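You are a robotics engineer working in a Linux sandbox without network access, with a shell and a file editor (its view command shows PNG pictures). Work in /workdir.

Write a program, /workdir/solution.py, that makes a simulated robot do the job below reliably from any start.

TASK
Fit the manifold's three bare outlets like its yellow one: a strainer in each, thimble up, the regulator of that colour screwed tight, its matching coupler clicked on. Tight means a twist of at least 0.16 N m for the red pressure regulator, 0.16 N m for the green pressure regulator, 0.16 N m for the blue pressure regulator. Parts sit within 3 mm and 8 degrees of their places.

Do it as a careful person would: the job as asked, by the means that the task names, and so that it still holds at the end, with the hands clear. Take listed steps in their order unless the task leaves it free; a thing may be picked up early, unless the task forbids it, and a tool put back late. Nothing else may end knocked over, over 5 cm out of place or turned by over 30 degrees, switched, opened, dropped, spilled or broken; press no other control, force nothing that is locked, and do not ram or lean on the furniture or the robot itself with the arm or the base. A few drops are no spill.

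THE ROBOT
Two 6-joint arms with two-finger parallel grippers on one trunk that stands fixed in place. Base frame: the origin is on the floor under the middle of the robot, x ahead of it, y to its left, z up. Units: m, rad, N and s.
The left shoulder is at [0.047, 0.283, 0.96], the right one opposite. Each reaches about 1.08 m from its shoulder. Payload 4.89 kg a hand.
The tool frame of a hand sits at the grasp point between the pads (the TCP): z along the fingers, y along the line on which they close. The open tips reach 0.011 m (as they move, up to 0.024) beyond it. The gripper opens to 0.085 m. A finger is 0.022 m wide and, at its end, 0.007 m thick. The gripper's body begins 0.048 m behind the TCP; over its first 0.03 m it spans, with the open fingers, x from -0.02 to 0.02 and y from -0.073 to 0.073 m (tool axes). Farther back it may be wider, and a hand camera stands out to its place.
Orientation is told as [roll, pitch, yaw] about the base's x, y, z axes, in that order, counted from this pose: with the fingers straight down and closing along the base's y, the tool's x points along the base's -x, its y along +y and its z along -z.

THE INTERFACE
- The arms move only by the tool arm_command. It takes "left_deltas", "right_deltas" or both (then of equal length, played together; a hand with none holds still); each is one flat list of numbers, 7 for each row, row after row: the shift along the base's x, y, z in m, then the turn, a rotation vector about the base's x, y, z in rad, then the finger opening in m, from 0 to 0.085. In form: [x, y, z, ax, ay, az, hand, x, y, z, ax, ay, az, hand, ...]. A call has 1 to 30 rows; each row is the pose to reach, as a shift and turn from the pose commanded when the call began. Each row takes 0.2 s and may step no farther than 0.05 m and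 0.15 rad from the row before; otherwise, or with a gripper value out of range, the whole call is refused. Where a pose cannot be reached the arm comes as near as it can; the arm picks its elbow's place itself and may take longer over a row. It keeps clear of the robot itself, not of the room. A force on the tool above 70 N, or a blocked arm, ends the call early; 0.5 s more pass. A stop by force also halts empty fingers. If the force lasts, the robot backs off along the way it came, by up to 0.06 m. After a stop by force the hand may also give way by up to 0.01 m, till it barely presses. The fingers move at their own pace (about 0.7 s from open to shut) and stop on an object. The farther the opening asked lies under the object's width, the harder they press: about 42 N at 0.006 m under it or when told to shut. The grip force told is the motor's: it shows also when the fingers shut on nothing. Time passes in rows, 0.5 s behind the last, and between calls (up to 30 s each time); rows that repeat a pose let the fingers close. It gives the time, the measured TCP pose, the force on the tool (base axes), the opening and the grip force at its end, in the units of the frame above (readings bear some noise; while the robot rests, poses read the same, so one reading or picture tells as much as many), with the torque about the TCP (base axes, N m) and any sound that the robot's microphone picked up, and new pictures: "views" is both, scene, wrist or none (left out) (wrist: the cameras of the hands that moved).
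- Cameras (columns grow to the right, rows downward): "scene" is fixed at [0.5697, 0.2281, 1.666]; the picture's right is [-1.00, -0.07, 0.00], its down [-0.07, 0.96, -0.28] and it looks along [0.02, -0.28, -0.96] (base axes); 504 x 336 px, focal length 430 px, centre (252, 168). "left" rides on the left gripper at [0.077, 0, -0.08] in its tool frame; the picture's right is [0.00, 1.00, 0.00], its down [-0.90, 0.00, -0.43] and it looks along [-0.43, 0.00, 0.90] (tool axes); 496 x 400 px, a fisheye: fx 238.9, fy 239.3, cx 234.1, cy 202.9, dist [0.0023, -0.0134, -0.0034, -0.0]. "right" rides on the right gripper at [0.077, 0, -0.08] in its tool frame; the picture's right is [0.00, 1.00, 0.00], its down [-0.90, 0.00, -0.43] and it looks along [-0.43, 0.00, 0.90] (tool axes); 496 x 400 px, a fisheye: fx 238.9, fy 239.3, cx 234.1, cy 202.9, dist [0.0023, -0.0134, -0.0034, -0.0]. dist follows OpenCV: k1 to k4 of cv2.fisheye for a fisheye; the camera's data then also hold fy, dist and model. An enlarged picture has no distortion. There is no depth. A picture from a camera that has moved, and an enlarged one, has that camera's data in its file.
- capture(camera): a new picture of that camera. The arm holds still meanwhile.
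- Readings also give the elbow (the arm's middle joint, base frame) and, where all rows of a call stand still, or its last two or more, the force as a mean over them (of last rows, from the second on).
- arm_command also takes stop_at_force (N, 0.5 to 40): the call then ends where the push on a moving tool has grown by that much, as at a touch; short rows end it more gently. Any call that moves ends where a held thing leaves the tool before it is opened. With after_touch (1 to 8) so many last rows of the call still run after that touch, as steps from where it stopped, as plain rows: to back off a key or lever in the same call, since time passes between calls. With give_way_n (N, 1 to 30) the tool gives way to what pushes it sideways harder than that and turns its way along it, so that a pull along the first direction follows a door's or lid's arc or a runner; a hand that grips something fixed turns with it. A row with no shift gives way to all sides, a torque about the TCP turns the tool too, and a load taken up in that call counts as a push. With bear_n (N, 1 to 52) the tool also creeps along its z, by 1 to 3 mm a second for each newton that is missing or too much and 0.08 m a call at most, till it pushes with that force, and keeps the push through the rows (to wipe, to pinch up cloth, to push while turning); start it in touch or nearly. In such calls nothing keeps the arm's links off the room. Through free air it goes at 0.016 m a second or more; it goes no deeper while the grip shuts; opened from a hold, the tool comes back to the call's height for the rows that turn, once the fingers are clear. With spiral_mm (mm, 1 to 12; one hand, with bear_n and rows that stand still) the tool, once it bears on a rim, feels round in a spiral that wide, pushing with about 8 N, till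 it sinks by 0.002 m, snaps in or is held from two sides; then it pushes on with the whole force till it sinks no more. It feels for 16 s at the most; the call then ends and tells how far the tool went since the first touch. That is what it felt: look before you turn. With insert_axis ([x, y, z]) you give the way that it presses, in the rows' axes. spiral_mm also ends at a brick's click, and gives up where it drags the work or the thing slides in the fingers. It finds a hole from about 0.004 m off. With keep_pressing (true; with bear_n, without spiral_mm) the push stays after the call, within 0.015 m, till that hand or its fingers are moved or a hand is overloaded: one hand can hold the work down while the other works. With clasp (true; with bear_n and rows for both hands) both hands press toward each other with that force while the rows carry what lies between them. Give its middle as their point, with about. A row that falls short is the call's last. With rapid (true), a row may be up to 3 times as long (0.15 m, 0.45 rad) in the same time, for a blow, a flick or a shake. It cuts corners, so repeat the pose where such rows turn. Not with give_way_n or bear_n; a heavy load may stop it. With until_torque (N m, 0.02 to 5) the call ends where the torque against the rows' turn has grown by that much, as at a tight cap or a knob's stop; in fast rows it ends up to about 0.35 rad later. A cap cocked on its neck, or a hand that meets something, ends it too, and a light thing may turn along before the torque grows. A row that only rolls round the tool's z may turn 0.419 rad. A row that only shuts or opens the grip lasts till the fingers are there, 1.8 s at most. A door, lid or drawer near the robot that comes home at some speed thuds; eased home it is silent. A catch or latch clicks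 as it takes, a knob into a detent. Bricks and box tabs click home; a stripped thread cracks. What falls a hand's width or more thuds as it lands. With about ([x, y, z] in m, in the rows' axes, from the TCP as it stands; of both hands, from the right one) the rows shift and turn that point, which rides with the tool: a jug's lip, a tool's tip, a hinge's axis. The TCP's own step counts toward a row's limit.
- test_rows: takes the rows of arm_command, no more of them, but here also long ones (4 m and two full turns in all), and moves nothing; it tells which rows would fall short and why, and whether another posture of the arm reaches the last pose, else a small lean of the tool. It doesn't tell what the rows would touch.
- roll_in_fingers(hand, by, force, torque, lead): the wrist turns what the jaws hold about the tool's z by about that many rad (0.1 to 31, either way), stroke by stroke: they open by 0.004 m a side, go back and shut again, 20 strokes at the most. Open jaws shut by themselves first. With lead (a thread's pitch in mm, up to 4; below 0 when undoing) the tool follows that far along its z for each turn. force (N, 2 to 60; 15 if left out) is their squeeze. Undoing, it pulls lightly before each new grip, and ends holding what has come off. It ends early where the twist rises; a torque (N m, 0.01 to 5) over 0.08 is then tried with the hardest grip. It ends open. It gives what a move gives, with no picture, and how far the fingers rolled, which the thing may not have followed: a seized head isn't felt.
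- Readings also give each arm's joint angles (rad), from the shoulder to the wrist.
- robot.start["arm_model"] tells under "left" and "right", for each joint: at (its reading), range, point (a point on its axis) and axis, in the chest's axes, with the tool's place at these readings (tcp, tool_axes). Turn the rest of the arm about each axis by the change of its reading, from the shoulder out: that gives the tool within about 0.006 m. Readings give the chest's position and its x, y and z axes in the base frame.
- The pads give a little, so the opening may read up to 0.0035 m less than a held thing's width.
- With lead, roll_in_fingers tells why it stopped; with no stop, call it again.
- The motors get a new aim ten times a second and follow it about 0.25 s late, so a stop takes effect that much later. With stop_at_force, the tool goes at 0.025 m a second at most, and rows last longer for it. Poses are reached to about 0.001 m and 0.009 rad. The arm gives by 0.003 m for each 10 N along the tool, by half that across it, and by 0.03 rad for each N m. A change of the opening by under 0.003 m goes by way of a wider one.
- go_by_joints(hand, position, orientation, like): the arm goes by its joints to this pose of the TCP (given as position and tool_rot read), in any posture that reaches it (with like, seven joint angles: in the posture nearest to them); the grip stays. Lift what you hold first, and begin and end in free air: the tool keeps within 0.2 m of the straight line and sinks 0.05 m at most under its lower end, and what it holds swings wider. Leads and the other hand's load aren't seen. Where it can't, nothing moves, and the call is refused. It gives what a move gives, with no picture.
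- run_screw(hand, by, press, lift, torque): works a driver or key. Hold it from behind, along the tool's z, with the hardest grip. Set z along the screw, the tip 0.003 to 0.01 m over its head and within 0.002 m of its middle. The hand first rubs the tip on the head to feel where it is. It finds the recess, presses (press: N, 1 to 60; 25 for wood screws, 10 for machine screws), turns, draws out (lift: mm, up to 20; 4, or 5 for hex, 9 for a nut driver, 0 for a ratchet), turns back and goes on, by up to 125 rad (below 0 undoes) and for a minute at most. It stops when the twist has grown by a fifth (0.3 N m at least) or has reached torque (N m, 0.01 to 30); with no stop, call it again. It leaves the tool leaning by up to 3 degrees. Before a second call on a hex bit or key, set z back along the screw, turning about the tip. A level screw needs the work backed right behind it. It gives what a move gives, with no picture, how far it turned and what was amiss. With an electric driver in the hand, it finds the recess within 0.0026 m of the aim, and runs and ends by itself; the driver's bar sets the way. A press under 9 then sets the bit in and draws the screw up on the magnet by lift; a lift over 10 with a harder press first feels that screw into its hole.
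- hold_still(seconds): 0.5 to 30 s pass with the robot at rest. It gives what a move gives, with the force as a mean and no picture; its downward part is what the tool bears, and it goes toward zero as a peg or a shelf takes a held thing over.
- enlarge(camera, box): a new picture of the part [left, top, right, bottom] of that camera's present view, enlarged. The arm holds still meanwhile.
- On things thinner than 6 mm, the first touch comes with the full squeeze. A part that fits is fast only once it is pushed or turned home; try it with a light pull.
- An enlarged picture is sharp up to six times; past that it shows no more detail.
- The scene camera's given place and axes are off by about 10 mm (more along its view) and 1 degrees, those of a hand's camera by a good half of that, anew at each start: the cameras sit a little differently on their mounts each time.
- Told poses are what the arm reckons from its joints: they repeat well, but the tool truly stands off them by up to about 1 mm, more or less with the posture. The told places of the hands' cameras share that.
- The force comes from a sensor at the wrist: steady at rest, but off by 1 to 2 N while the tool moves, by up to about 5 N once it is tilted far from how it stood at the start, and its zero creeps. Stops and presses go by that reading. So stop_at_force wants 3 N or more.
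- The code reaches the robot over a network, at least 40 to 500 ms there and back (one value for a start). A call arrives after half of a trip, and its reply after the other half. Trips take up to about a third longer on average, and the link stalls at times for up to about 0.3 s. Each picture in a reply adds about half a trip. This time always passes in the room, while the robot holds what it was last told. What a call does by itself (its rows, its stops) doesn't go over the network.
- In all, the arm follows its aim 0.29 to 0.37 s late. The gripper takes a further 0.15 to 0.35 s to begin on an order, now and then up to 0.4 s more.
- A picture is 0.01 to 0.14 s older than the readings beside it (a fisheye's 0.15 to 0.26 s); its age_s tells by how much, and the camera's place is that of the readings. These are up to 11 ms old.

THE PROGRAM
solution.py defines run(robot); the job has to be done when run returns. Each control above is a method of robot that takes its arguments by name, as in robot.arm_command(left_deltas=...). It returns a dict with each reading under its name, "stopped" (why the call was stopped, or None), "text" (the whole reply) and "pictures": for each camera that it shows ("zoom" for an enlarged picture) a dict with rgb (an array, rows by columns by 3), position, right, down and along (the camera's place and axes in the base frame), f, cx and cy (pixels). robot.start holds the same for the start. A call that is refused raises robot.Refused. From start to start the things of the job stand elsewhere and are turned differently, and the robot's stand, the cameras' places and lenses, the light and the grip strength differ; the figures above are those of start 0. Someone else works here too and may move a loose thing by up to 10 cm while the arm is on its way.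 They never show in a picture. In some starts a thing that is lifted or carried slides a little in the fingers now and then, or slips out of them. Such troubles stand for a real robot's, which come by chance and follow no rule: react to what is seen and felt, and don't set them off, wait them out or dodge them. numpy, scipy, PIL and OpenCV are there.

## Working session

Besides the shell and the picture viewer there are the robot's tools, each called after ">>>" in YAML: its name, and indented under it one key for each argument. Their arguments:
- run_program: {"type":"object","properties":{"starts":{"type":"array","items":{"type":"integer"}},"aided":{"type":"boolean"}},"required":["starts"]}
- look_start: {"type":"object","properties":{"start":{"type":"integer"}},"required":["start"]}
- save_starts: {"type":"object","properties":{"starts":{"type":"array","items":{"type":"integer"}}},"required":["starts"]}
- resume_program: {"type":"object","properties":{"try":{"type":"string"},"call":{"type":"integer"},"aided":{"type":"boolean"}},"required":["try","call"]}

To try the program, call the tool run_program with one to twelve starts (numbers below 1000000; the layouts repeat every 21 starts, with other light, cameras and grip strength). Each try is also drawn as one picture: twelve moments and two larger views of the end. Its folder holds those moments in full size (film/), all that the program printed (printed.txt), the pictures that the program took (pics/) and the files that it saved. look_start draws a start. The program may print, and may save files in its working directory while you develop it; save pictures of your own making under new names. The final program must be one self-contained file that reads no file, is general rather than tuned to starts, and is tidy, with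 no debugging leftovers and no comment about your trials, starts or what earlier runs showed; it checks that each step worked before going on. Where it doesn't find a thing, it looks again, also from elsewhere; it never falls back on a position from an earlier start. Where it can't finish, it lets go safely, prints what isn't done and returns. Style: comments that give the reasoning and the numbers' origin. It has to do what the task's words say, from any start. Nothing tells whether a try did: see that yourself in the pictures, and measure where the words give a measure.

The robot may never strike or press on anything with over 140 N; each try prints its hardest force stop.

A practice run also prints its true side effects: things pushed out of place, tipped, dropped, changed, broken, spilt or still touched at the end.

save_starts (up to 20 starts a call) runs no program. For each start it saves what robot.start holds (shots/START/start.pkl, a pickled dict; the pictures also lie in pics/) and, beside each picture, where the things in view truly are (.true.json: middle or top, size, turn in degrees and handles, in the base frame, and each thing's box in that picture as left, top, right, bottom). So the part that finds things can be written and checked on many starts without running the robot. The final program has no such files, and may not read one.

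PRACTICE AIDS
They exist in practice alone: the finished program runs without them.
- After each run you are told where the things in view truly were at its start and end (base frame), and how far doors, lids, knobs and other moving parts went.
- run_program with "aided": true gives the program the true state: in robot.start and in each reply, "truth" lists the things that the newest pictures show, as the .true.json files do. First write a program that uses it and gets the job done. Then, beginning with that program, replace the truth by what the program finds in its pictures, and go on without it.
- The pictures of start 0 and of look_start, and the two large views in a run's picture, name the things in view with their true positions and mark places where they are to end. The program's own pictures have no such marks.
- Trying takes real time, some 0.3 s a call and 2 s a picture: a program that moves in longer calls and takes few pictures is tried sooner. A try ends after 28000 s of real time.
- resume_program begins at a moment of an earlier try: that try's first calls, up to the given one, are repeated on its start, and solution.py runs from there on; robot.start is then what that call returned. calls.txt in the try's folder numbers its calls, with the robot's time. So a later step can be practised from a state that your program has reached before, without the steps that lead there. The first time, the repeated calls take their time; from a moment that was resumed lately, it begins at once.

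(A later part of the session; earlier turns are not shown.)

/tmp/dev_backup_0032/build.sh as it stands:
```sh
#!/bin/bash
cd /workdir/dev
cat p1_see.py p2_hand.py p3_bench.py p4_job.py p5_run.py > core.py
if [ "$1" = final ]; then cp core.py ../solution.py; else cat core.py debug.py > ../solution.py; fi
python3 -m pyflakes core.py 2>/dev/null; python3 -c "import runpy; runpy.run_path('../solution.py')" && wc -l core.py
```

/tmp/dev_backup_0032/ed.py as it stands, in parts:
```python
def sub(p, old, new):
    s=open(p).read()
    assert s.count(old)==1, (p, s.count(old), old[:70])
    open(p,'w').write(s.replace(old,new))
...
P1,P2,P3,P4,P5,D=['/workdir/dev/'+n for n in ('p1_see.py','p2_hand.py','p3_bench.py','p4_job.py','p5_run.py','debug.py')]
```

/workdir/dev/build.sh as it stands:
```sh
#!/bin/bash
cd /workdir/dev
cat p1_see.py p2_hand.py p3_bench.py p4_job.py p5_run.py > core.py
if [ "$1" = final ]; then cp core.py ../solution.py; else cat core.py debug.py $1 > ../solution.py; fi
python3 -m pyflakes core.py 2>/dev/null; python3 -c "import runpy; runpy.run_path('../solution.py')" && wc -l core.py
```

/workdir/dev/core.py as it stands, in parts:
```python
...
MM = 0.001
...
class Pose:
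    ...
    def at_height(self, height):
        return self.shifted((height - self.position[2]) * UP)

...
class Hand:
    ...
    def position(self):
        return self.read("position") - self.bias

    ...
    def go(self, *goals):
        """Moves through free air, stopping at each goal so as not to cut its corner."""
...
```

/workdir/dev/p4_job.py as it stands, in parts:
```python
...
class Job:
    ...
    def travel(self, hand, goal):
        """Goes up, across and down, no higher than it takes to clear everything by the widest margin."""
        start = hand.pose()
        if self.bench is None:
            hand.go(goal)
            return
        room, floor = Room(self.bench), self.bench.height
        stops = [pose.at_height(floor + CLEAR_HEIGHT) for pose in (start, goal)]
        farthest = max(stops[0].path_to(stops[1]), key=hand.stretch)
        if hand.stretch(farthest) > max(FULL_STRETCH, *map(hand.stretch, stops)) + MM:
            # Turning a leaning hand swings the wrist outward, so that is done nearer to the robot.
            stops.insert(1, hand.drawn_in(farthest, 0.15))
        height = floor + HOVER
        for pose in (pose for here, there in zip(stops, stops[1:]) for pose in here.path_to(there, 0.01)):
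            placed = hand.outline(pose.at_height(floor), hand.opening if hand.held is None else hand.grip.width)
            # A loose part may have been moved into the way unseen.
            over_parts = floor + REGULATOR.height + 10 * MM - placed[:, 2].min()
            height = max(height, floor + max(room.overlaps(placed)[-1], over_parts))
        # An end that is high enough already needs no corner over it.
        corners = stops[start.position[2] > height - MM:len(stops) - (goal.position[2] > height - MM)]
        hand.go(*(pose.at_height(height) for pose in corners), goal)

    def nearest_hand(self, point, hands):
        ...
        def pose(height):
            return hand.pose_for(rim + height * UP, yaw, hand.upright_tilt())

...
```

>>> run_program:
  starts: [62,69,73,74,75,76,77,78,79,80,81,82]

```text
start 62: the program ran to its end; ended at 8 s after 4 calls; force stops 0; side effects: none; picture: runs/031_start62/film.png
truly, at the start (base frame, m): thimble strainer middle [0.478, -0.093, 0.731], turned 110.0 degrees; thimble strainer middle [0.609, 0.248, 0.731], turned -126.0 degrees; thimble strainer middle [0.614, -0.046, 0.731], turned -169.0 degrees; red pressure regulator middle [0.428, -0.103, 0.752], turned -23.0 degrees; red hose coupler middle [0.533, 0.07, 0.744], turned -41.0 degrees; green pressure regulator middle [0.521, 0.279, 0.752], turned 147.0 degrees; green hose coupler middle [0.652, 0.141, 0.744], turned -98.0 degrees; blue pressure regulator middle [0.446, 0.018, 0.752], turned 164.0 degrees; blue hose coupler middle [0.545, -0.083, 0.744], turned -135.0 degrees; sealed battery No. 1 middle [0.73, 0.2, 0.77], turned -86.0 degrees; measuring jug middle [0.78, -0.13, 0.792], turned 70.0 degrees; tape measure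 middle [0.85, 0.2, 0.753], turned -60.0 degrees; sealed battery No. 2 middle [0.71, 0.02, 0.77], turned -93.0 degrees; red test probe middle [0.892, 0.408, 0.726], turned -90.0 degrees; red test lead middle [0.907, 0.359, 0.727]
truly, at the end (base frame, m): thimble strainer middle [0.478, -0.093, 0.731], turned 110.0 degrees; thimble strainer middle [0.609, 0.248, 0.731], turned -126.0 degrees; thimble strainer middle [0.614, -0.046, 0.731], turned -169.0 degrees; red pressure regulator middle [0.428, -0.103, 0.752], turned -23.0 degrees; red hose coupler middle [0.533, 0.07, 0.744], turned -41.0 degrees; green pressure regulator middle [0.521, 0.279, 0.752], turned 147.0 degrees; green hose coupler middle [0.652, 0.141, 0.744], turned -98.0 degrees; blue pressure regulator middle [0.446, 0.018, 0.752], turned 164.0 degrees; blue hose coupler middle [0.545, -0.083, 0.744], turned -135.0 degrees; sealed battery No. 2 middle [0.71, 0.02, 0.77], turned -93.0 degrees; sealed battery No. 1 middle [0.73, 0.2, 0.77], turned -86.0 degrees; measuring jug middle [0.78, -0.13, 0.792], turned 70.0 degrees; tape measure middle [0.85, 0.2, 0.753], turned -60.0 degrees; sponge middle [0.86, 0.04, 0.736]
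[7] CRASH  0.0))
    ~~~~~~~~~~~^^^^^^^^^^^^^^^^^^^^^^^^^^^^^^^^^^^^^^^^^^^^^^^^^^^^^^^^^^
  File "solution.py", line 1048, in travel
    corners = stops[start.position[2] > height - MM:len(stops) - (goal.position[2] > height - MM)]
              ~~~~~^^^^^^^^^^^^^^^^^^^^^^^^^^^^^^^^^^^^^^^^^^^^^^^^^^^^^^^^^^^^^^^^^^^^^^^^^^^^^^^
TypeError: slice indices must be integers or None or have an __index__ method

[7] end, real seconds 5 cpu 1

start 69: the program ran to its end; ended at 9 s after 4 calls; force stops 0; side effects: none; picture: runs/031_start69/film.png
truly, at the start (base frame, m): thimble strainer middle [0.728, -0.31, 0.731], turned -152.0 degrees; thimble strainer middle [0.711, -0.146, 0.731], turned 73.0 degrees; thimble strainer middle [0.753, -0.175, 0.731], turned 84.0 degrees; red pressure regulator middle [0.659, -0.174, 0.752], turned 171.0 degrees; red hose coupler middle [0.747, 0.107, 0.744], turned -143.0 degrees; green pressure regulator middle [0.763, -0.113, 0.752], turned 131.0 degrees; green hose coupler middle [0.723, -0.36, 0.744], turned 98.0 degrees; blue pressure regulator middle [0.686, -0.24, 0.752], turned 135.0 degrees; blue hose coupler middle [0.638, -0.372, 0.744], turned -109.0 degrees
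truly, at the end (base frame, m): thimble strainer middle [0.728, -0.31, 0.731], turned -152.0 degrees; thimble strainer middle [0.711, -0.146, 0.731], turned 73.0 degrees; thimble strainer middle [0.753, -0.175, 0.731], turned 84.0 degrees; red pressure regulator middle [0.659, -0.174, 0.752], turned 171.0 degrees; red hose coupler middle [0.747, 0.107, 0.744], turned -143.0 degrees; green pressure regulator middle [0.763, -0.113, 0.752], turned 131.0 degrees; green hose coupler middle [0.723, -0.36, 0.744], turned 98.0 degrees; blue pressure regulator middle [0.686, -0.24, 0.752], turned 135.0 degrees; blue hose coupler middle [0.638, -0.372, 0.744], turned -109.0 degrees; sealed battery No. 2 middle [0.96, -0.18, 0.77], turned -93.0 degrees; sealed battery No. 1 middle [0.98, 0.0, 0.77], turned -86.0 degrees; measuring jug middle [1.03, -0.33, 0.792], turned 70.0 degrees; sponge middle [1.11, -0.16, 0.736]; tape measure middle [1.1, 0.0, 0.753], turned -60.0 degrees
[8] CRASH  0.0))
    ~~~~~~~~~~~^^^^^^^^^^^^^^^^^^^^^^^^^^^^^^^^^^^^^^^^^^^^^^^^^^^^^^^^^^
  File "solution.py", line 1048, in travel
    corners = stops[start.position[2] > height - MM:len(stops) - (goal.position[2] > height - MM)]
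              ~~~~~^^^^^^^^^^^^^^^^^^^^^^^^^^^^^^^^^^^^^^^^^^^^^^^^^^^^^^^^^^^^^^^^^^^^^^^^^^^^^^^
TypeError: slice indices must be integers or None or have an __index__ method

[8] end, real seconds 7 cpu 1

start 73: the program ran to its end; ended at 9 s after 4 calls; force stops 0; side effects: none; picture: runs/031_start73/film.png
truly, at the start (base frame, m): thimble strainer middle [0.783, 0.125, 0.731], turned 35.0 degrees; thimble strainer middle [0.855, -0.303, 0.731], turned -49.0 degrees; thimble strainer middle [0.819, -0.224, 0.731], turned -107.0 degrees; red pressure regulator middle [0.693, -0.21, 0.752], turned -20.0 degrees; red hose coupler middle [0.723, -0.094, 0.744], turned -43.0 degrees; green pressure regulator middle [0.81, 0.208, 0.752], turned -126.0 degrees; green hose coupler middle [0.619, -0.236, 0.744], turned 51.0 degrees; blue pressure regulator middle [0.824, -0.098, 0.752], turned 47.0 degrees; blue hose coupler middle [0.629, 0.01, 0.744], turned -34.0 degrees
truly, at the end (base frame, m): thimble strainer middle [0.783, 0.125, 0.731], turned 35.0 degrees; thimble strainer middle [0.855, -0.303, 0.731], turned -49.0 degrees; thimble strainer middle [0.819, -0.224, 0.731], turned -107.0 degrees; red pressure regulator middle [0.693, -0.21, 0.752], turned -20.0 degrees; red hose coupler middle [0.723, -0.094, 0.744], turned -43.0 degrees; green pressure regulator middle [0.81, 0.208, 0.752], turned -126.0 degrees; green hose coupler middle [0.619, -0.236, 0.744], turned 51.0 degrees; blue pressure regulator middle [0.824, -0.098, 0.752], turned 47.0 degrees; blue hose coupler middle [0.629, 0.01, 0.744], turned -34.0 degrees; sealed battery No. 2 middle [0.91, -0.18, 0.77], turned -93.0 degrees; sealed battery No. 1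 middle [0.93, 0.0, 0.77], turned -86.0 degrees; measuring jug middle [0.98, -0.33, 0.792], turned 70.0 degrees; tape measure middle [1.05, 0.0, 0.753], turned -60.0 degrees; sponge middle [1.06, -0.16, 0.736]
[9] CRASH  0.0))
    ~~~~~~~~~~~^^^^^^^^^^^^^^^^^^^^^^^^^^^^^^^^^^^^^^^^^^^^^^^^^^^^^^^^^^
  File "solution.py", line 1048, in travel
    corners = stops[start.position[2] > height - MM:len(stops) - (goal.position[2] > height - MM)]
              ~~~~~^^^^^^^^^^^^^^^^^^^^^^^^^^^^^^^^^^^^^^^^^^^^^^^^^^^^^^^^^^^^^^^^^^^^^^^^^^^^^^^
TypeError: slice indices must be integers or None or have an __index__ method

[9] end, real seconds 7 cpu 1

start 74: the program ran to its end; ended at 8 s after 4 calls; force stops 0; side effects: none; picture: runs/031_start74/film.png
truly, at the start (base frame, m): thimble strainer middle [0.737, 0.013, 0.731], turned -156.0 degrees; thimble strainer middle [0.625, 0.209, 0.731], turned -12.0 degrees; thimble strainer middle [0.699, 0.135, 0.731], turned -95.0 degrees; red pressure regulator middle [0.627, 0.069, 0.752], turned -37.0 degrees; red hose coupler middle [0.633, -0.019, 0.744], turned -117.0 degrees; green pressure regulator middle [0.827, 0.164, 0.752], turned -42.0 degrees; green hose coupler middle [0.705, 0.196, 0.744], turned -157.0 degrees; blue pressure regulator middle [0.767, 0.296, 0.752], turned 106.0 degrees; blue hose coupler middle [0.84, 0.059, 0.744], turned -73.0 degrees
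truly, at the end (base frame, m): thimble strainer middle [0.737, 0.013, 0.731], turned -156.0 degrees; thimble strainer middle [0.625, 0.209, 0.731], turned -12.0 degrees; thimble strainer middle [0.699, 0.135, 0.731], turned -95.0 degrees; red pressure regulator middle [0.627, 0.069, 0.752], turned -37.0 degrees; red hose coupler middle [0.633, -0.019, 0.744], turned -117.0 degrees; green pressure regulator middle [0.827, 0.164, 0.752], turned -42.0 degrees; green hose coupler middle [0.705, 0.196, 0.744], turned -157.0 degrees; blue pressure regulator middle [0.767, 0.296, 0.752], turned 106.0 degrees; blue hose coupler middle [0.84, 0.059, 0.744], turned -73.0 degrees; sealed battery No. 2 middle [0.91, -0.03, 0.77], turned -93.0 degrees; sealed battery No. 1 middle [0.93, 0.15, 0.77], turned -86.0 degrees; measuring jug middle [0.98, -0.18, 0.792], turned 70.0 degrees; tape measure middle [1.05, 0.15, 0.753], turned -60.0 degrees; sponge middle [1.06, -0.01, 0.736]
[7] CRASH  0.0))
    ~~~~~~~~~~~^^^^^^^^^^^^^^^^^^^^^^^^^^^^^^^^^^^^^^^^^^^^^^^^^^^^^^^^^^
  File "solution.py", line 1048, in travel
    corners = stops[start.position[2] > height - MM:len(stops) - (goal.position[2] > height - MM)]
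              ~~~~~^^^^^^^^^^^^^^^^^^^^^^^^^^^^^^^^^^^^^^^^^^^^^^^^^^^^^^^^^^^^^^^^^^^^^^^^^^^^^^^
TypeError: slice indices must be integers or None or have an __index__ method

[7] end, real seconds 5 cpu 1

start 75: the program ran to its end; ended at 9 s after 4 calls; force stops 0; side effects: none; picture: runs/031_start75/film.png
truly, at the start (base frame, m): thimble strainer middle [0.628, 0.321, 0.731], turned 12.0 degrees; thimble strainer middle [0.472, 0.464, 0.731], turned 23.0 degrees; thimble strainer middle [0.51, 0.427, 0.731], turned 124.0 degrees; red pressure regulator middle [0.52, 0.517, 0.752], turned 128.0 degrees; red hose coupler middle [0.598, 0.385, 0.744], turned -100.0 degrees; green pressure regulator middle [0.355, 0.704, 0.752], turned 51.0 degrees; green hose coupler middle [0.777, 0.362, 0.744], turned -19.0 degrees; blue pressure regulator middle [0.719, 0.533, 0.752], turned 110.0 degrees; blue hose coupler middle [0.734, 0.41, 0.744], turned 53.0 degrees; sealed battery No. 1 middle [0.658, 0.728, 0.77], turned -41.0 degrees; sealed battery No. 2 middle [0.771, 0.587, 0.77], turned -48.0 degrees
truly, at the end (base frame, m): thimble strainer middle [0.628, 0.321, 0.731], turned 12.0 degrees; thimble strainer middle [0.472, 0.464, 0.731], turned 23.0 degrees; thimble strainer middle [0.51, 0.427, 0.731], turned 124.0 degrees; red pressure regulator middle [0.52, 0.517, 0.752], turned 128.0 degrees; red hose coupler middle [0.598, 0.385, 0.744], turned -100.0 degrees; green pressure regulator middle [0.355, 0.704, 0.752], turned 51.0 degrees; green hose coupler middle [0.777, 0.362, 0.744], turned -19.0 degrees; blue pressure regulator middle [0.719, 0.533, 0.752], turned 110.0 degrees; blue hose coupler middle [0.734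, 0.41, 0.744], turned 53.0 degrees; sealed battery No. 2 middle [0.771, 0.587, 0.77], turned -48.0 degrees; sealed battery No. 1 middle [0.658, 0.728, 0.77], turned -41.0 degrees; top tool cabinet drawer middle [0.645, -0.645, 0.852], slid to 0.0 (shut 0.0, open 0.375); measuring jug middle [0.926, 0.53, 0.792], turned 115.0 degrees; tape measure middle [0.742, 0.813, 0.753], turned -15.0 degrees; sponge middle [0.863, 0.707, 0.736]
truly, parts that move: top tool cabinet drawer slides from 0 (shut) to 375 (open) mm: 0 at the start, 0 to 0 on the way, 0 at the end
[9] CRASH  0.0))
    ~~~~~~~~~~~^^^^^^^^^^^^^^^^^^^^^^^^^^^^^^^^^^^^^^^^^^^^^^^^^^^^^^^^^^
  File "solution.py", line 1048, in travel
    corners = stops[start.position[2] > height - MM:len(stops) - (goal.position[2] > height - MM)]
              ~~~~~^^^^^^^^^^^^^^^^^^^^^^^^^^^^^^^^^^^^^^^^^^^^^^^^^^^^^^^^^^^^^^^^^^^^^^^^^^^^^^^
TypeError: slice indices must be integers or None or have an __index__ method

[9] end, real seconds 6 cpu 1

start 76: the program ran to its end; ended at 8 s after 4 calls; force stops 0; side effects: none; picture: runs/031_start76/film.png
truly, at the start (base frame, m): thimble strainer middle [0.637, 0.171, 0.731], turned -114.0 degrees; thimble strainer middle [0.563, -0.013, 0.731], turned 81.0 degrees; thimble strainer middle [0.582, -0.056, 0.731], turned -166.0 degrees; red pressure regulator middle [0.564, -0.186, 0.752], turned -156.0 degrees; red hose coupler middle [0.74, 0.144, 0.744], turned 126.0 degrees; green pressure regulator middle [0.534, 0.057, 0.752], turned -135.0 degrees; green hose coupler middle [0.736, 0.012, 0.744], turned -110.0 degrees; blue pressure regulator middle [0.634, 0.006, 0.752], turned -128.0 degrees; blue hose coupler middle [0.499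, -0.191, 0.744], turned -143.0 degrees; sealed battery No. 1 middle [0.83, 0.1, 0.77], turned -86.0 degrees; sealed battery No. 2 middle [0.81, -0.08, 0.77], turned -93.0 degrees
truly, at the end (base frame, m): thimble strainer middle [0.637, 0.171, 0.731], turned -114.0 degrees; thimble strainer middle [0.563, -0.013, 0.731], turned 81.0 degrees; thimble strainer middle [0.582, -0.056, 0.731], turned -166.0 degrees; red pressure regulator middle [0.564, -0.186, 0.752], turned -156.0 degrees; red hose coupler middle [0.74, 0.144, 0.744], turned 126.0 degrees; green pressure regulator middle [0.534, 0.057, 0.752], turned -135.0 degrees; green hose coupler middle [0.736, 0.012, 0.744], turned -110.0 degrees; blue pressure regulator middle [0.634, 0.006, 0.752], turned -128.0 degrees; blue hose coupler middle [0.499, -0.191, 0.744], turned -143.0 degrees; sealed battery No. 2 middle [0.81, -0.08, 0.77], turned -93.0 degrees; sealed battery No. 1 middle [0.83, 0.1, 0.77], turned -86.0 degrees; measuring jug middle [0.88, -0.23, 0.792], turned 70.0 degrees; tape measure middle [0.95, 0.1, 0.753], turned -60.0 degrees; sponge middle [0.96, -0.06, 0.736]
[8] CRASH  0.0))
    ~~~~~~~~~~~^^^^^^^^^^^^^^^^^^^^^^^^^^^^^^^^^^^^^^^^^^^^^^^^^^^^^^^^^^
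  File "solution.py", line 1048, in travel
    corners = stops[start.position[2] > height - MM:len(stops) - (goal.position[2] > height - MM)]
              ~~~~~^^^^^^^^^^^^^^^^^^^^^^^^^^^^^^^^^^^^^^^^^^^^^^^^^^^^^^^^^^^^^^^^^^^^^^^^^^^^^^^
TypeError: slice indices must be integers or None or have an __index__ method

[8] end, real seconds 7 cpu 1

start 77: the program ran to its end; ended at 7 s after 4 calls; force stops 0; side effects: none; picture: runs/031_start77/film.png
truly, at the start (base frame, m): thimble strainer middle [0.835, -0.15, 0.731], turned -153.0 degrees; thimble strainer middle [0.817, 0.252, 0.731], turned -63.0 degrees; thimble strainer middle [0.777, -0.15, 0.731], turned -174.0 degrees; red pressure regulator middle [0.723, -0.23, 0.752], turned -152.0 degrees; red hose coupler middle [0.714, 0.269, 0.744], turned 156.0 degrees; green pressure regulator middle [0.767, 0.19, 0.752], turned -5.0 degrees; green hose coupler middle [0.797, -0.055, 0.744], turned 27.0 degrees; blue pressure regulator middle [0.931, -0.021, 0.752], turned 150.0 degrees; blue hose coupler middle [0.95, -0.204, 0.744], turned 37.0 degrees
truly, at the end (base frame, m): thimble strainer middle [0.835, -0.15, 0.731], turned -153.0 degrees; thimble strainer middle [0.817, 0.252, 0.731], turned -63.0 degrees; thimble strainer middle [0.777, -0.15, 0.731], turned -174.0 degrees; red pressure regulator middle [0.723, -0.23, 0.752], turned -152.0 degrees; red hose coupler middle [0.714, 0.269, 0.744], turned 156.0 degrees; green pressure regulator middle [0.767, 0.19, 0.752], turned -5.0 degrees; green hose coupler middle [0.797, -0.055, 0.744], turned 27.0 degrees; blue pressure regulator middle [0.931, -0.021, 0.752], turned 150.0 degrees; blue hose coupler middle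 [0.95, -0.204, 0.744], turned 37.0 degrees; sealed battery No. 2 middle [1.01, -0.03, 0.77], turned -93.0 degrees; sealed battery No. 1 middle [1.03, 0.15, 0.77], turned -86.0 degrees; measuring jug middle [1.08, -0.18, 0.792], turned 70.0 degrees; tape measure middle [1.15, 0.15, 0.753], turned -60.0 degrees; sponge middle [1.16, -0.01, 0.736]
[6] CRASH  0.0))
    ~~~~~~~~~~~^^^^^^^^^^^^^^^^^^^^^^^^^^^^^^^^^^^^^^^^^^^^^^^^^^^^^^^^^^
  File "solution.py", line 1048, in travel
    corners = stops[start.position[2] > height - MM:len(stops) - (goal.position[2] > height - MM)]
              ~~~~~^^^^^^^^^^^^^^^^^^^^^^^^^^^^^^^^^^^^^^^^^^^^^^^^^^^^^^^^^^^^^^^^^^^^^^^^^^^^^^^
TypeError: slice indices must be integers or None or have an __index__ method

[6] end, real seconds 6 cpu 1

start 78: the program ran to its end; ended at 8 s after 4 calls; force stops 0; side effects: none; picture: runs/031_start78/film.png
truly, at the start (base frame, m): thimble strainer middle [0.906, -0.222, 0.731], turned -79.0 degrees; thimble strainer middle [0.836, -0.04, 0.731], turned 61.0 degrees; thimble strainer middle [0.776, -0.22, 0.731], turned -165.0 degrees; red pressure regulator middle [0.69, 0.07, 0.752], turned 150.0 degrees; red hose coupler middle [0.856, 0.159, 0.744], turned 163.0 degrees; green pressure regulator middle [0.748, -0.16, 0.752], turned -124.0 degrees; green hose coupler middle [0.708, -0.087, 0.744], turned 166.0 degrees; blue pressure regulator middle [0.801, 0.044, 0.752], turned 110.0 degrees; blue hose coupler middle [0.724, -0.246, 0.744], turned -112.0 degrees
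truly, at the end (base frame, m): thimble strainer middle [0.906, -0.222, 0.731], turned -79.0 degrees; thimble strainer middle [0.836, -0.04, 0.731], turned 61.0 degrees; thimble strainer middle [0.776, -0.22, 0.731], turned -165.0 degrees; red pressure regulator middle [0.69, 0.07, 0.752], turned 150.0 degrees; red hose coupler middle [0.856, 0.159, 0.744], turned 163.0 degrees; green pressure regulator middle [0.748, -0.16, 0.752], turned -124.0 degrees; green hose coupler middle [0.708, -0.087, 0.744], turned 166.0 degrees; blue pressure regulator middle [0.801, 0.044, 0.752], turned 110.0 degrees; blue hose coupler middle [0.724, -0.246, 0.744], turned -112.0 degrees; sealed battery No. 2 middle [1.01, -0.13, 0.77], turned -93.0 degrees; sealed battery No. 1 middle [1.03, 0.05, 0.77], turned -86.0 degrees; measuring jug middle [1.08, -0.28, 0.792], turned 70.0 degrees; sponge middle [1.16, -0.11, 0.736]; tape measure middle [1.15, 0.05, 0.753], turned -60.0 degrees
[8] CRASH  0.0))
    ~~~~~~~~~~~^^^^^^^^^^^^^^^^^^^^^^^^^^^^^^^^^^^^^^^^^^^^^^^^^^^^^^^^^^
  File "solution.py", line 1048, in travel
    corners = stops[start.position[2] > height - MM:len(stops) - (goal.position[2] > height - MM)]
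              ~~~~~^^^^^^^^^^^^^^^^^^^^^^^^^^^^^^^^^^^^^^^^^^^^^^^^^^^^^^^^^^^^^^^^^^^^^^^^^^^^^^^
TypeError: slice indices must be integers or None or have an __index__ method

[8] end, real seconds 4 cpu 1

start 79: the program ran to its end; ended at 8 s after 4 calls; force stops 0; side effects: none; picture: runs/031_start79/film.png
truly, at the start (base frame, m): thimble strainer middle [0.688, 0.238, 0.731], turned -123.0 degrees; thimble strainer middle [0.795, 0.286, 0.731], turned -57.0 degrees; thimble strainer middle [0.838, 0.058, 0.731], turned -163.0 degrees; red pressure regulator middle [0.662, -0.174, 0.752], turned 84.0 degrees; red hose coupler middle [0.711, 0.407, 0.744], turned -83.0 degrees; green pressure regulator middle [0.659, 0.066, 0.752], turned -154.0 degrees; green hose coupler middle [0.662, 0.143, 0.744], turned 164.0 degrees; blue pressure regulator middle [0.618, 0.298, 0.752], turned 10.0 degrees; blue hose coupler middle [0.738, -0.093, 0.744], turned -135.0 degrees; red array lead middle [0.89, 0.607, 0.723]; sealed battery No. 1 middle [0.93, 0.2, 0.77], turned -86.0 degrees
truly, at the end (base frame, m): thimble strainer middle [0.688, 0.238, 0.731], turned -123.0 degrees; thimble strainer middle [0.795, 0.286, 0.731], turned -57.0 degrees; thimble strainer middle [0.838, 0.058, 0.731], turned -163.0 degrees; red pressure regulator middle [0.662, -0.174, 0.752], turned 84.0 degrees; red hose coupler middle [0.711, 0.407, 0.744], turned -83.0 degrees; green pressure regulator middle [0.659, 0.066, 0.752], turned -154.0 degrees; green hose coupler middle [0.662, 0.143, 0.744], turned 164.0 degrees; blue pressure regulator middle [0.618, 0.298, 0.752], turned 10.0 degrees; blue hose coupler middle [0.738, -0.093, 0.744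], turned -135.0 degrees; sealed battery No. 2 middle [0.91, 0.02, 0.77], turned -93.0 degrees; sealed battery No. 1 middle [0.93, 0.2, 0.77], turned -86.0 degrees; measuring jug middle [0.98, -0.13, 0.792], turned 70.0 degrees; tape measure middle [1.05, 0.2, 0.753], turned -60.0 degrees; sponge middle [1.06, 0.04, 0.736]
[7] CRASH  0.0))
    ~~~~~~~~~~~^^^^^^^^^^^^^^^^^^^^^^^^^^^^^^^^^^^^^^^^^^^^^^^^^^^^^^^^^^
  File "solution.py", line 1048, in travel
    corners = stops[start.position[2] > height - MM:len(stops) - (goal.position[2] > height - MM)]
              ~~~~~^^^^^^^^^^^^^^^^^^^^^^^^^^^^^^^^^^^^^^^^^^^^^^^^^^^^^^^^^^^^^^^^^^^^^^^^^^^^^^^
TypeError: slice indices must be integers or None or have an __index__ method

[7] end, real seconds 4 cpu 1

start 80: the program ran to its end; ended at 7 s after 4 calls; force stops 0; side effects: none; picture: runs/031_start80/film.png
truly, at the start (base frame, m): thimble strainer middle [0.701, -0.033, 0.731], turned 86.0 degrees; thimble strainer middle [0.696, 0.258, 0.731], turned -172.0 degrees; thimble strainer middle [0.653, 0.122, 0.731], turned 124.0 degrees; red pressure regulator middle [0.746, -0.179, 0.752], turned -150.0 degrees; red hose coupler middle [0.685, 0.068, 0.744], turned -94.0 degrees; green pressure regulator middle [0.83, -0.065, 0.752], turned -146.0 degrees; green hose coupler middle [0.831, -0.155, 0.744], turned 137.0 degrees; blue pressure regulator middle [0.837, 0.013, 0.752], turned 174.0 degrees; blue hose coupler middle [0.697, -0.267, 0.744], turned 88.0 degrees
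truly, at the end (base frame, m): thimble strainer middle [0.701, -0.033, 0.731], turned 86.0 degrees; thimble strainer middle [0.696, 0.258, 0.731], turned -172.0 degrees; thimble strainer middle [0.653, 0.122, 0.731], turned 124.0 degrees; red pressure regulator middle [0.746, -0.179, 0.752], turned -150.0 degrees; red hose coupler middle [0.685, 0.068, 0.744], turned -94.0 degrees; green pressure regulator middle [0.83, -0.065, 0.752], turned -146.0 degrees; green hose coupler middle [0.831, -0.155, 0.744], turned 137.0 degrees; blue pressure regulator middle [0.837, 0.013, 0.752], turned 174.0 degrees; blue hose coupler middle [0.697, -0.267, 0.744], turned 88.0 degrees; sealed battery No. 2 middle [0.91, -0.08, 0.77], turned -93.0 degrees; sealed battery No. 1 middle [0.93, 0.1, 0.77], turned -86.0 degrees; measuring jug middle [0.98, -0.23, 0.792], turned 70.0 degrees; tape measure middle [1.05, 0.1, 0.753], turned -60.0 degrees; sponge middle [1.06, -0.06, 0.736]
[6] CRASH  0.0))
    ~~~~~~~~~~~^^^^^^^^^^^^^^^^^^^^^^^^^^^^^^^^^^^^^^^^^^^^^^^^^^^^^^^^^^
  File "solution.py", line 1048, in travel
    corners = stops[start.position[2] > height - MM:len(stops) - (goal.position[2] > height - MM)]
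              ~~~~~^^^^^^^^^^^^^^^^^^^^^^^^^^^^^^^^^^^^^^^^^^^^^^^^^^^^^^^^^^^^^^^^^^^^^^^^^^^^^^^
TypeError: slice indices must be integers or None or have an __index__ method

[6] end, real seconds 5 cpu 1

start 81: the program ran to its end; ended at 8 s after 4 calls; force stops 0; side effects: none; picture: runs/031_start81/film.png
truly, at the start (base frame, m): thimble strainer middle [0.417, 0.135, 0.731], turned -54.0 degrees; thimble strainer middle [0.598, -0.225, 0.731], turned -156.0 degrees; thimble strainer middle [0.531, -0.068, 0.731], turned -86.0 degrees; red pressure regulator middle [0.501, -0.238, 0.752], turned -22.0 degrees; red hose coupler middle [0.542, 0.198, 0.744], turned -26.0 degrees; green pressure regulator middle [0.506, -0.132, 0.752], turned 51.0 degrees; green hose coupler middle [0.54, -0.009, 0.744], turned 87.0 degrees; blue pressure regulator middle [0.642, 0.121, 0.752], turned -100.0 degrees; blue hose coupler middle [0.493, 0.115, 0.744], turned -63.0 degrees; sealed battery No. 2 middle [0.71, -0.08, 0.77], turned -93.0 degrees; measuring jug middle [0.78, -0.23, 0.792], turned 70.0 degrees; sealed battery No. 1 middle [0.73, 0.1, 0.77], turned -86.0 degrees; red array lead middle [0.69, 0.507, 0.723]; sponge middle [0.86, -0.06, 0.736]
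truly, at the end (base frame, m): thimble strainer middle [0.417, 0.135, 0.731], turned -54.0 degrees; thimble strainer middle [0.598, -0.225, 0.731], turned -156.0 degrees; thimble strainer middle [0.531, -0.068, 0.731], turned -86.0 degrees; red pressure regulator middle [0.501, -0.238, 0.752], turned -22.0 degrees; red hose coupler middle [0.542, 0.198, 0.744], turned -26.0 degrees; green pressure regulator middle [0.506, -0.132, 0.752], turned 51.0 degrees; green hose coupler middle [0.54, -0.009, 0.744], turned 87.0 degrees; blue pressure regulator middle [0.642, 0.121, 0.752], turned -100.0 degrees; blue hose coupler middle [0.493, 0.115, 0.744], turned -63.0 degrees; sealed battery No. 2 middle [0.71, -0.08, 0.77], turned -93.0 degrees; sealed battery No. 1 middle [0.73, 0.1, 0.77], turned -86.0 degrees; measuring jug middle [0.78, -0.23, 0.792], turned 70.0 degrees; tape measure middle [0.85, 0.1, 0.753], turned -60.0 degrees; sponge middle [0.86, -0.06, 0.736]
[7] CRASH  0.0))
    ~~~~~~~~~~~^^^^^^^^^^^^^^^^^^^^^^^^^^^^^^^^^^^^^^^^^^^^^^^^^^^^^^^^^^
  File "solution.py", line 1048, in travel
    corners = stops[start.position[2] > height - MM:len(stops) - (goal.position[2] > height - MM)]
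              ~~~~~^^^^^^^^^^^^^^^^^^^^^^^^^^^^^^^^^^^^^^^^^^^^^^^^^^^^^^^^^^^^^^^^^^^^^^^^^^^^^^^
TypeError: slice indices must be integers or None or have an __index__ method

[7] end, real seconds 4 cpu 1

start 82: the program ran to its end; ended at 8 s after 4 calls; force stops 0; side effects: none; picture: runs/031_start82/film.png
truly, at the start (base frame, m): thimble strainer middle [0.787, 0.27, 0.731], turned -45.0 degrees; thimble strainer middle [0.681, 0.32, 0.731], turned -137.0 degrees; thimble strainer middle [0.89, -0.185, 0.731], turned 68.0 degrees; red pressure regulator middle [0.869, -0.115, 0.752], turned 96.0 degrees; red hose coupler middle [0.842, 0.303, 0.744], turned -2.0 degrees; green pressure regulator middle [0.86, 0.061, 0.752], turned 74.0 degrees; green hose coupler middle [0.782, 0.018, 0.744], turned -26.0 degrees; blue pressure regulator middle [0.718, 0.028, 0.752], turned 14.0 degrees; blue hose coupler middle [0.667, 0.107, 0.744], turned 102.0 degrees
truly, at the end (base frame, m): thimble strainer middle [0.787, 0.27, 0.731], turned -45.0 degrees; thimble strainer middle [0.681, 0.32, 0.731], turned -137.0 degrees; thimble strainer middle [0.89, -0.185, 0.731], turned 68.0 degrees; red pressure regulator middle [0.869, -0.115, 0.752], turned 96.0 degrees; red hose coupler middle [0.842, 0.303, 0.744], turned -2.0 degrees; green pressure regulator middle [0.86, 0.061, 0.752], turned 74.0 degrees; green hose coupler middle [0.782, 0.018, 0.744], turned -26.0 degrees; blue pressure regulator middle [0.718, 0.028, 0.752], turned 14.0 degrees; blue hose coupler middle [0.667, 0.107, 0.744], turned 102.0 degrees; sealed battery No. 2 middle [0.96, -0.03, 0.77], turned -93.0 degrees; sealed battery No. 1 middle [0.98, 0.15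, 0.77], turned -86.0 degrees; measuring jug middle [1.03, -0.18, 0.792], turned 70.0 degrees; tape measure middle [1.1, 0.15, 0.753], turned -60.0 degrees; sponge middle [1.11, -0.01, 0.736]
[7] CRASH  0.0))
    ~~~~~~~~~~~^^^^^^^^^^^^^^^^^^^^^^^^^^^^^^^^^^^^^^^^^^^^^^^^^^^^^^^^^^
  File "solution.py", line 1048, in travel
    corners = stops[start.position[2] > height - MM:len(stops) - (goal.position[2] > height - MM)]
              ~~~~~^^^^^^^^^^^^^^^^^^^^^^^^^^^^^^^^^^^^^^^^^^^^^^^^^^^^^^^^^^^^^^^^^^^^^^^^^^^^^^^
TypeError: slice indices must be integers or None or have an __index__ method

[7] end, real seconds 4 cpu 1
```

```bash
cd /workdir/dev; cat ed.py; grep -n "def travel" -A22 bak028/p4_job.py; python3 - <<'E'
from ed import *
sub(P4, """        # An end that is high enough already needs no corner over it.
        corners = stops[start.position[2] > height - MM:len(stops) - (goal.position[2] > height - MM)]
        hand.go(*(pose.at_height(height) for pose in corners), goal)
""", """        corners = [pose.at_height(height) for pose in stops]
        # An end that is high enough already needs no corner over it.
        if start.position[2] > height - MM:
            corners.pop(0)
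        if goal.position[2] > height - MM:
            corners.pop()
        hand.go(*corners, goal)
""")
E
./build.sh exp_drop.py; cat debug.py | head -80
```

```text
def sub(p, old, new):
    s=open(p).read()
    assert s.count(old)==1, (p, s.count(old), old[:70])
    open(p,'w').write(s.replace(old,new))
def between(p, a, b, new):
    s=open(p).read()
    assert s.count(a)==1, (p, s.count(a), a[:70])
    i=s.index(a); j=s.index(b,i+1) if b else len(s)
    open(p,'w').write(s[:i]+new+s[j:])
P1,P2,P3,P4,P5,D=['/workdir/dev/'+n for n in ('p1_see.py','p2_hand.py','p3_bench.py','p4_job.py','p5_run.py','debug.py')]
44:    def travel(self, hand, goal):
45-        """Goes up, across and down, no higher than it takes to clear everything by the widest margin."""
46-        start = hand.pose()
47-        if self.bench is None:
48-            hand.go(goal)
49-            return
50-        room, floor = Room(self.bench), self.bench.height
51-        height = floor + HOVER
52-        for pose in start.at_height(floor).path_to(goal.at_height(floor), 0.01):
53-            placed = hand.outline(pose, hand.opening if hand.held is None else hand.grip.width)
54-            # A loose part may have been moved into the way unseen.
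55-            over_parts = floor + REGULATOR.height + 10 * MM - placed[:, 2].min()
56-            height = max(height, floor + max(room.overlaps(placed)[-1], over_parts))
57-        corners = [pose.at_height(height) for pose in (start, goal) if pose.position[2] < height - MM]
58-        hand.go(*corners, goal)
59-
60-    def nearest_hand(self, point, hands):
61-        return min(hands, key=lambda hand: apart(hand.base, point))
62-
63-    # Finding the manifold
64-
65-    def first_views(self):
66-        """Pictures that may show the manifold: those at hand, then more and more from elsewhere."""
1673 core.py


# ======================================================= practice-only logging
import pickle, time as _time
np.set_printoptions(suppress=True, precision=4, linewidth=200)
_N = {"pic": 0, "robot": None, "t": 0.0, "calls": 0}
_SHEET = []
LIMIT = 1700


import builtins
_LOG = []


def _out(*a, **k):
    if not _LOG: _LOG.append(open("log.txt", "w"))
    builtins.print(*a, **k, file=_LOG[0], flush=True)


def print(*a):
    builtins.print("[%d]" % _N["t"], *a); log("PRINT", *a)


def log(*a):
    _out("[%6.1f #%d]" % (_N["t"], _N["calls"]), *a)


def _fmt(b):
    return "%s %s %s ax%s s%.2f" % (b.colour, b.shape.name, np.round(b.foot * 1000, 1), np.round(b.axis, 2) if b.axis[2] < 0.9999 else "", b.score)


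def _plan(x):
    return x.hand and "%s cost %.1f h%.0f tilt %.2f aside %.0f yaws %.2f %.2f" % (x.hand.side, x.cost, x.grip.height * 1000, x.grip.tilt, x.grip.aside * 1000, x.pick_yaw, x.place_yaw)


class _Spy:
    def __init__(s, robot):
        s.r = robot; s.start = robot.start; s.Refused = robot.Refused; s.truth = None

    def __getattr__(s, name):
        def call(**kw):
            if _N["t"] > LIMIT: raise SystemExit("debug time limit")
            o = getattr(s.r, name)(**kw)
            _N["calls"] += 1; _N["t"] = o.get("time_s", _N["t"])
            for p in o.get("pictures", {}).values():
                p["n"] = _N["calls"]
            if o.get("truth"): s.truth = o["truth"]
            if name == "arm_command" and not kw.get("stop_at_force") and not kw.get("until_torque"): _N["T"] = o[("left" if "left_deltas" in kw else "right") + "_wrist_torque"][2]
            extra = [l for l in o["text"].split("\n") if l.startswith("heard")]
            opts = {k: v for k, v in kw.items() if not k.endswith("deltas")}
            if name == "arm_command" and opts.keys() == {"rapid"} and len(kw.get("left_deltas", kw.get("right_deltas"))) == 21:
                _out("%.2f" % _N["T"], end=" ")
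            elif name == "arm_command" and (o["stopped"] or extra or opts.keys() - {"rapid", "until_torque"} or _N.get("verbose")):
                h = "left" if "left_deltas" in kw else "right"
                log("   ", opts, "->", o["stopped"], extra, o[h + "_position"], "F", o.get(h + "_mean force", o[h + "_force"]), "T", o[h + "_wrist_torque"], "w", o[h + "_width"],
                    [l for l in o["text"].split("\n") if not l.startswith(("left", "right", "chest", "time_s", "heard", "stopped"))])
            return o
        return call


def _tile(view, bodies, text, size=248):
    im = np.clip(view.rgb, 0, 255).astype(np.uint8)[:, :, ::-1].copy()
    im[view.clear == 0] = im[view.clear == 0] * 0.6 + np.array([60, 0, 60])
    for b in bodies:
        f = b.frame(); pts, _ = b.shape.contour((view.eye - b.foot) @ f)
        for u in view.project(b.foot + pts @ f.T):
            if abs(u).max() < 3000: cv2.circle(im, tuple(int(x) for x in u), 1, (0, 255, 255), -1)
    cv2.imwrite("v%04d_%d.jpg" % (view.picture.get("n", 0), _N["pic"]), cv2.putText(im, text, (3, 40), 0, 0.7, (255, 255, 255), 2)); _N["pic"] += 1


_match, _match_colour = match, match_colour
_LAST = {}


def match_colour(view, body, span):
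    r = _match_colour(view, body, span); _LAST["c"] = r.score
    return r


def match(view, body, span, **doubts):
```

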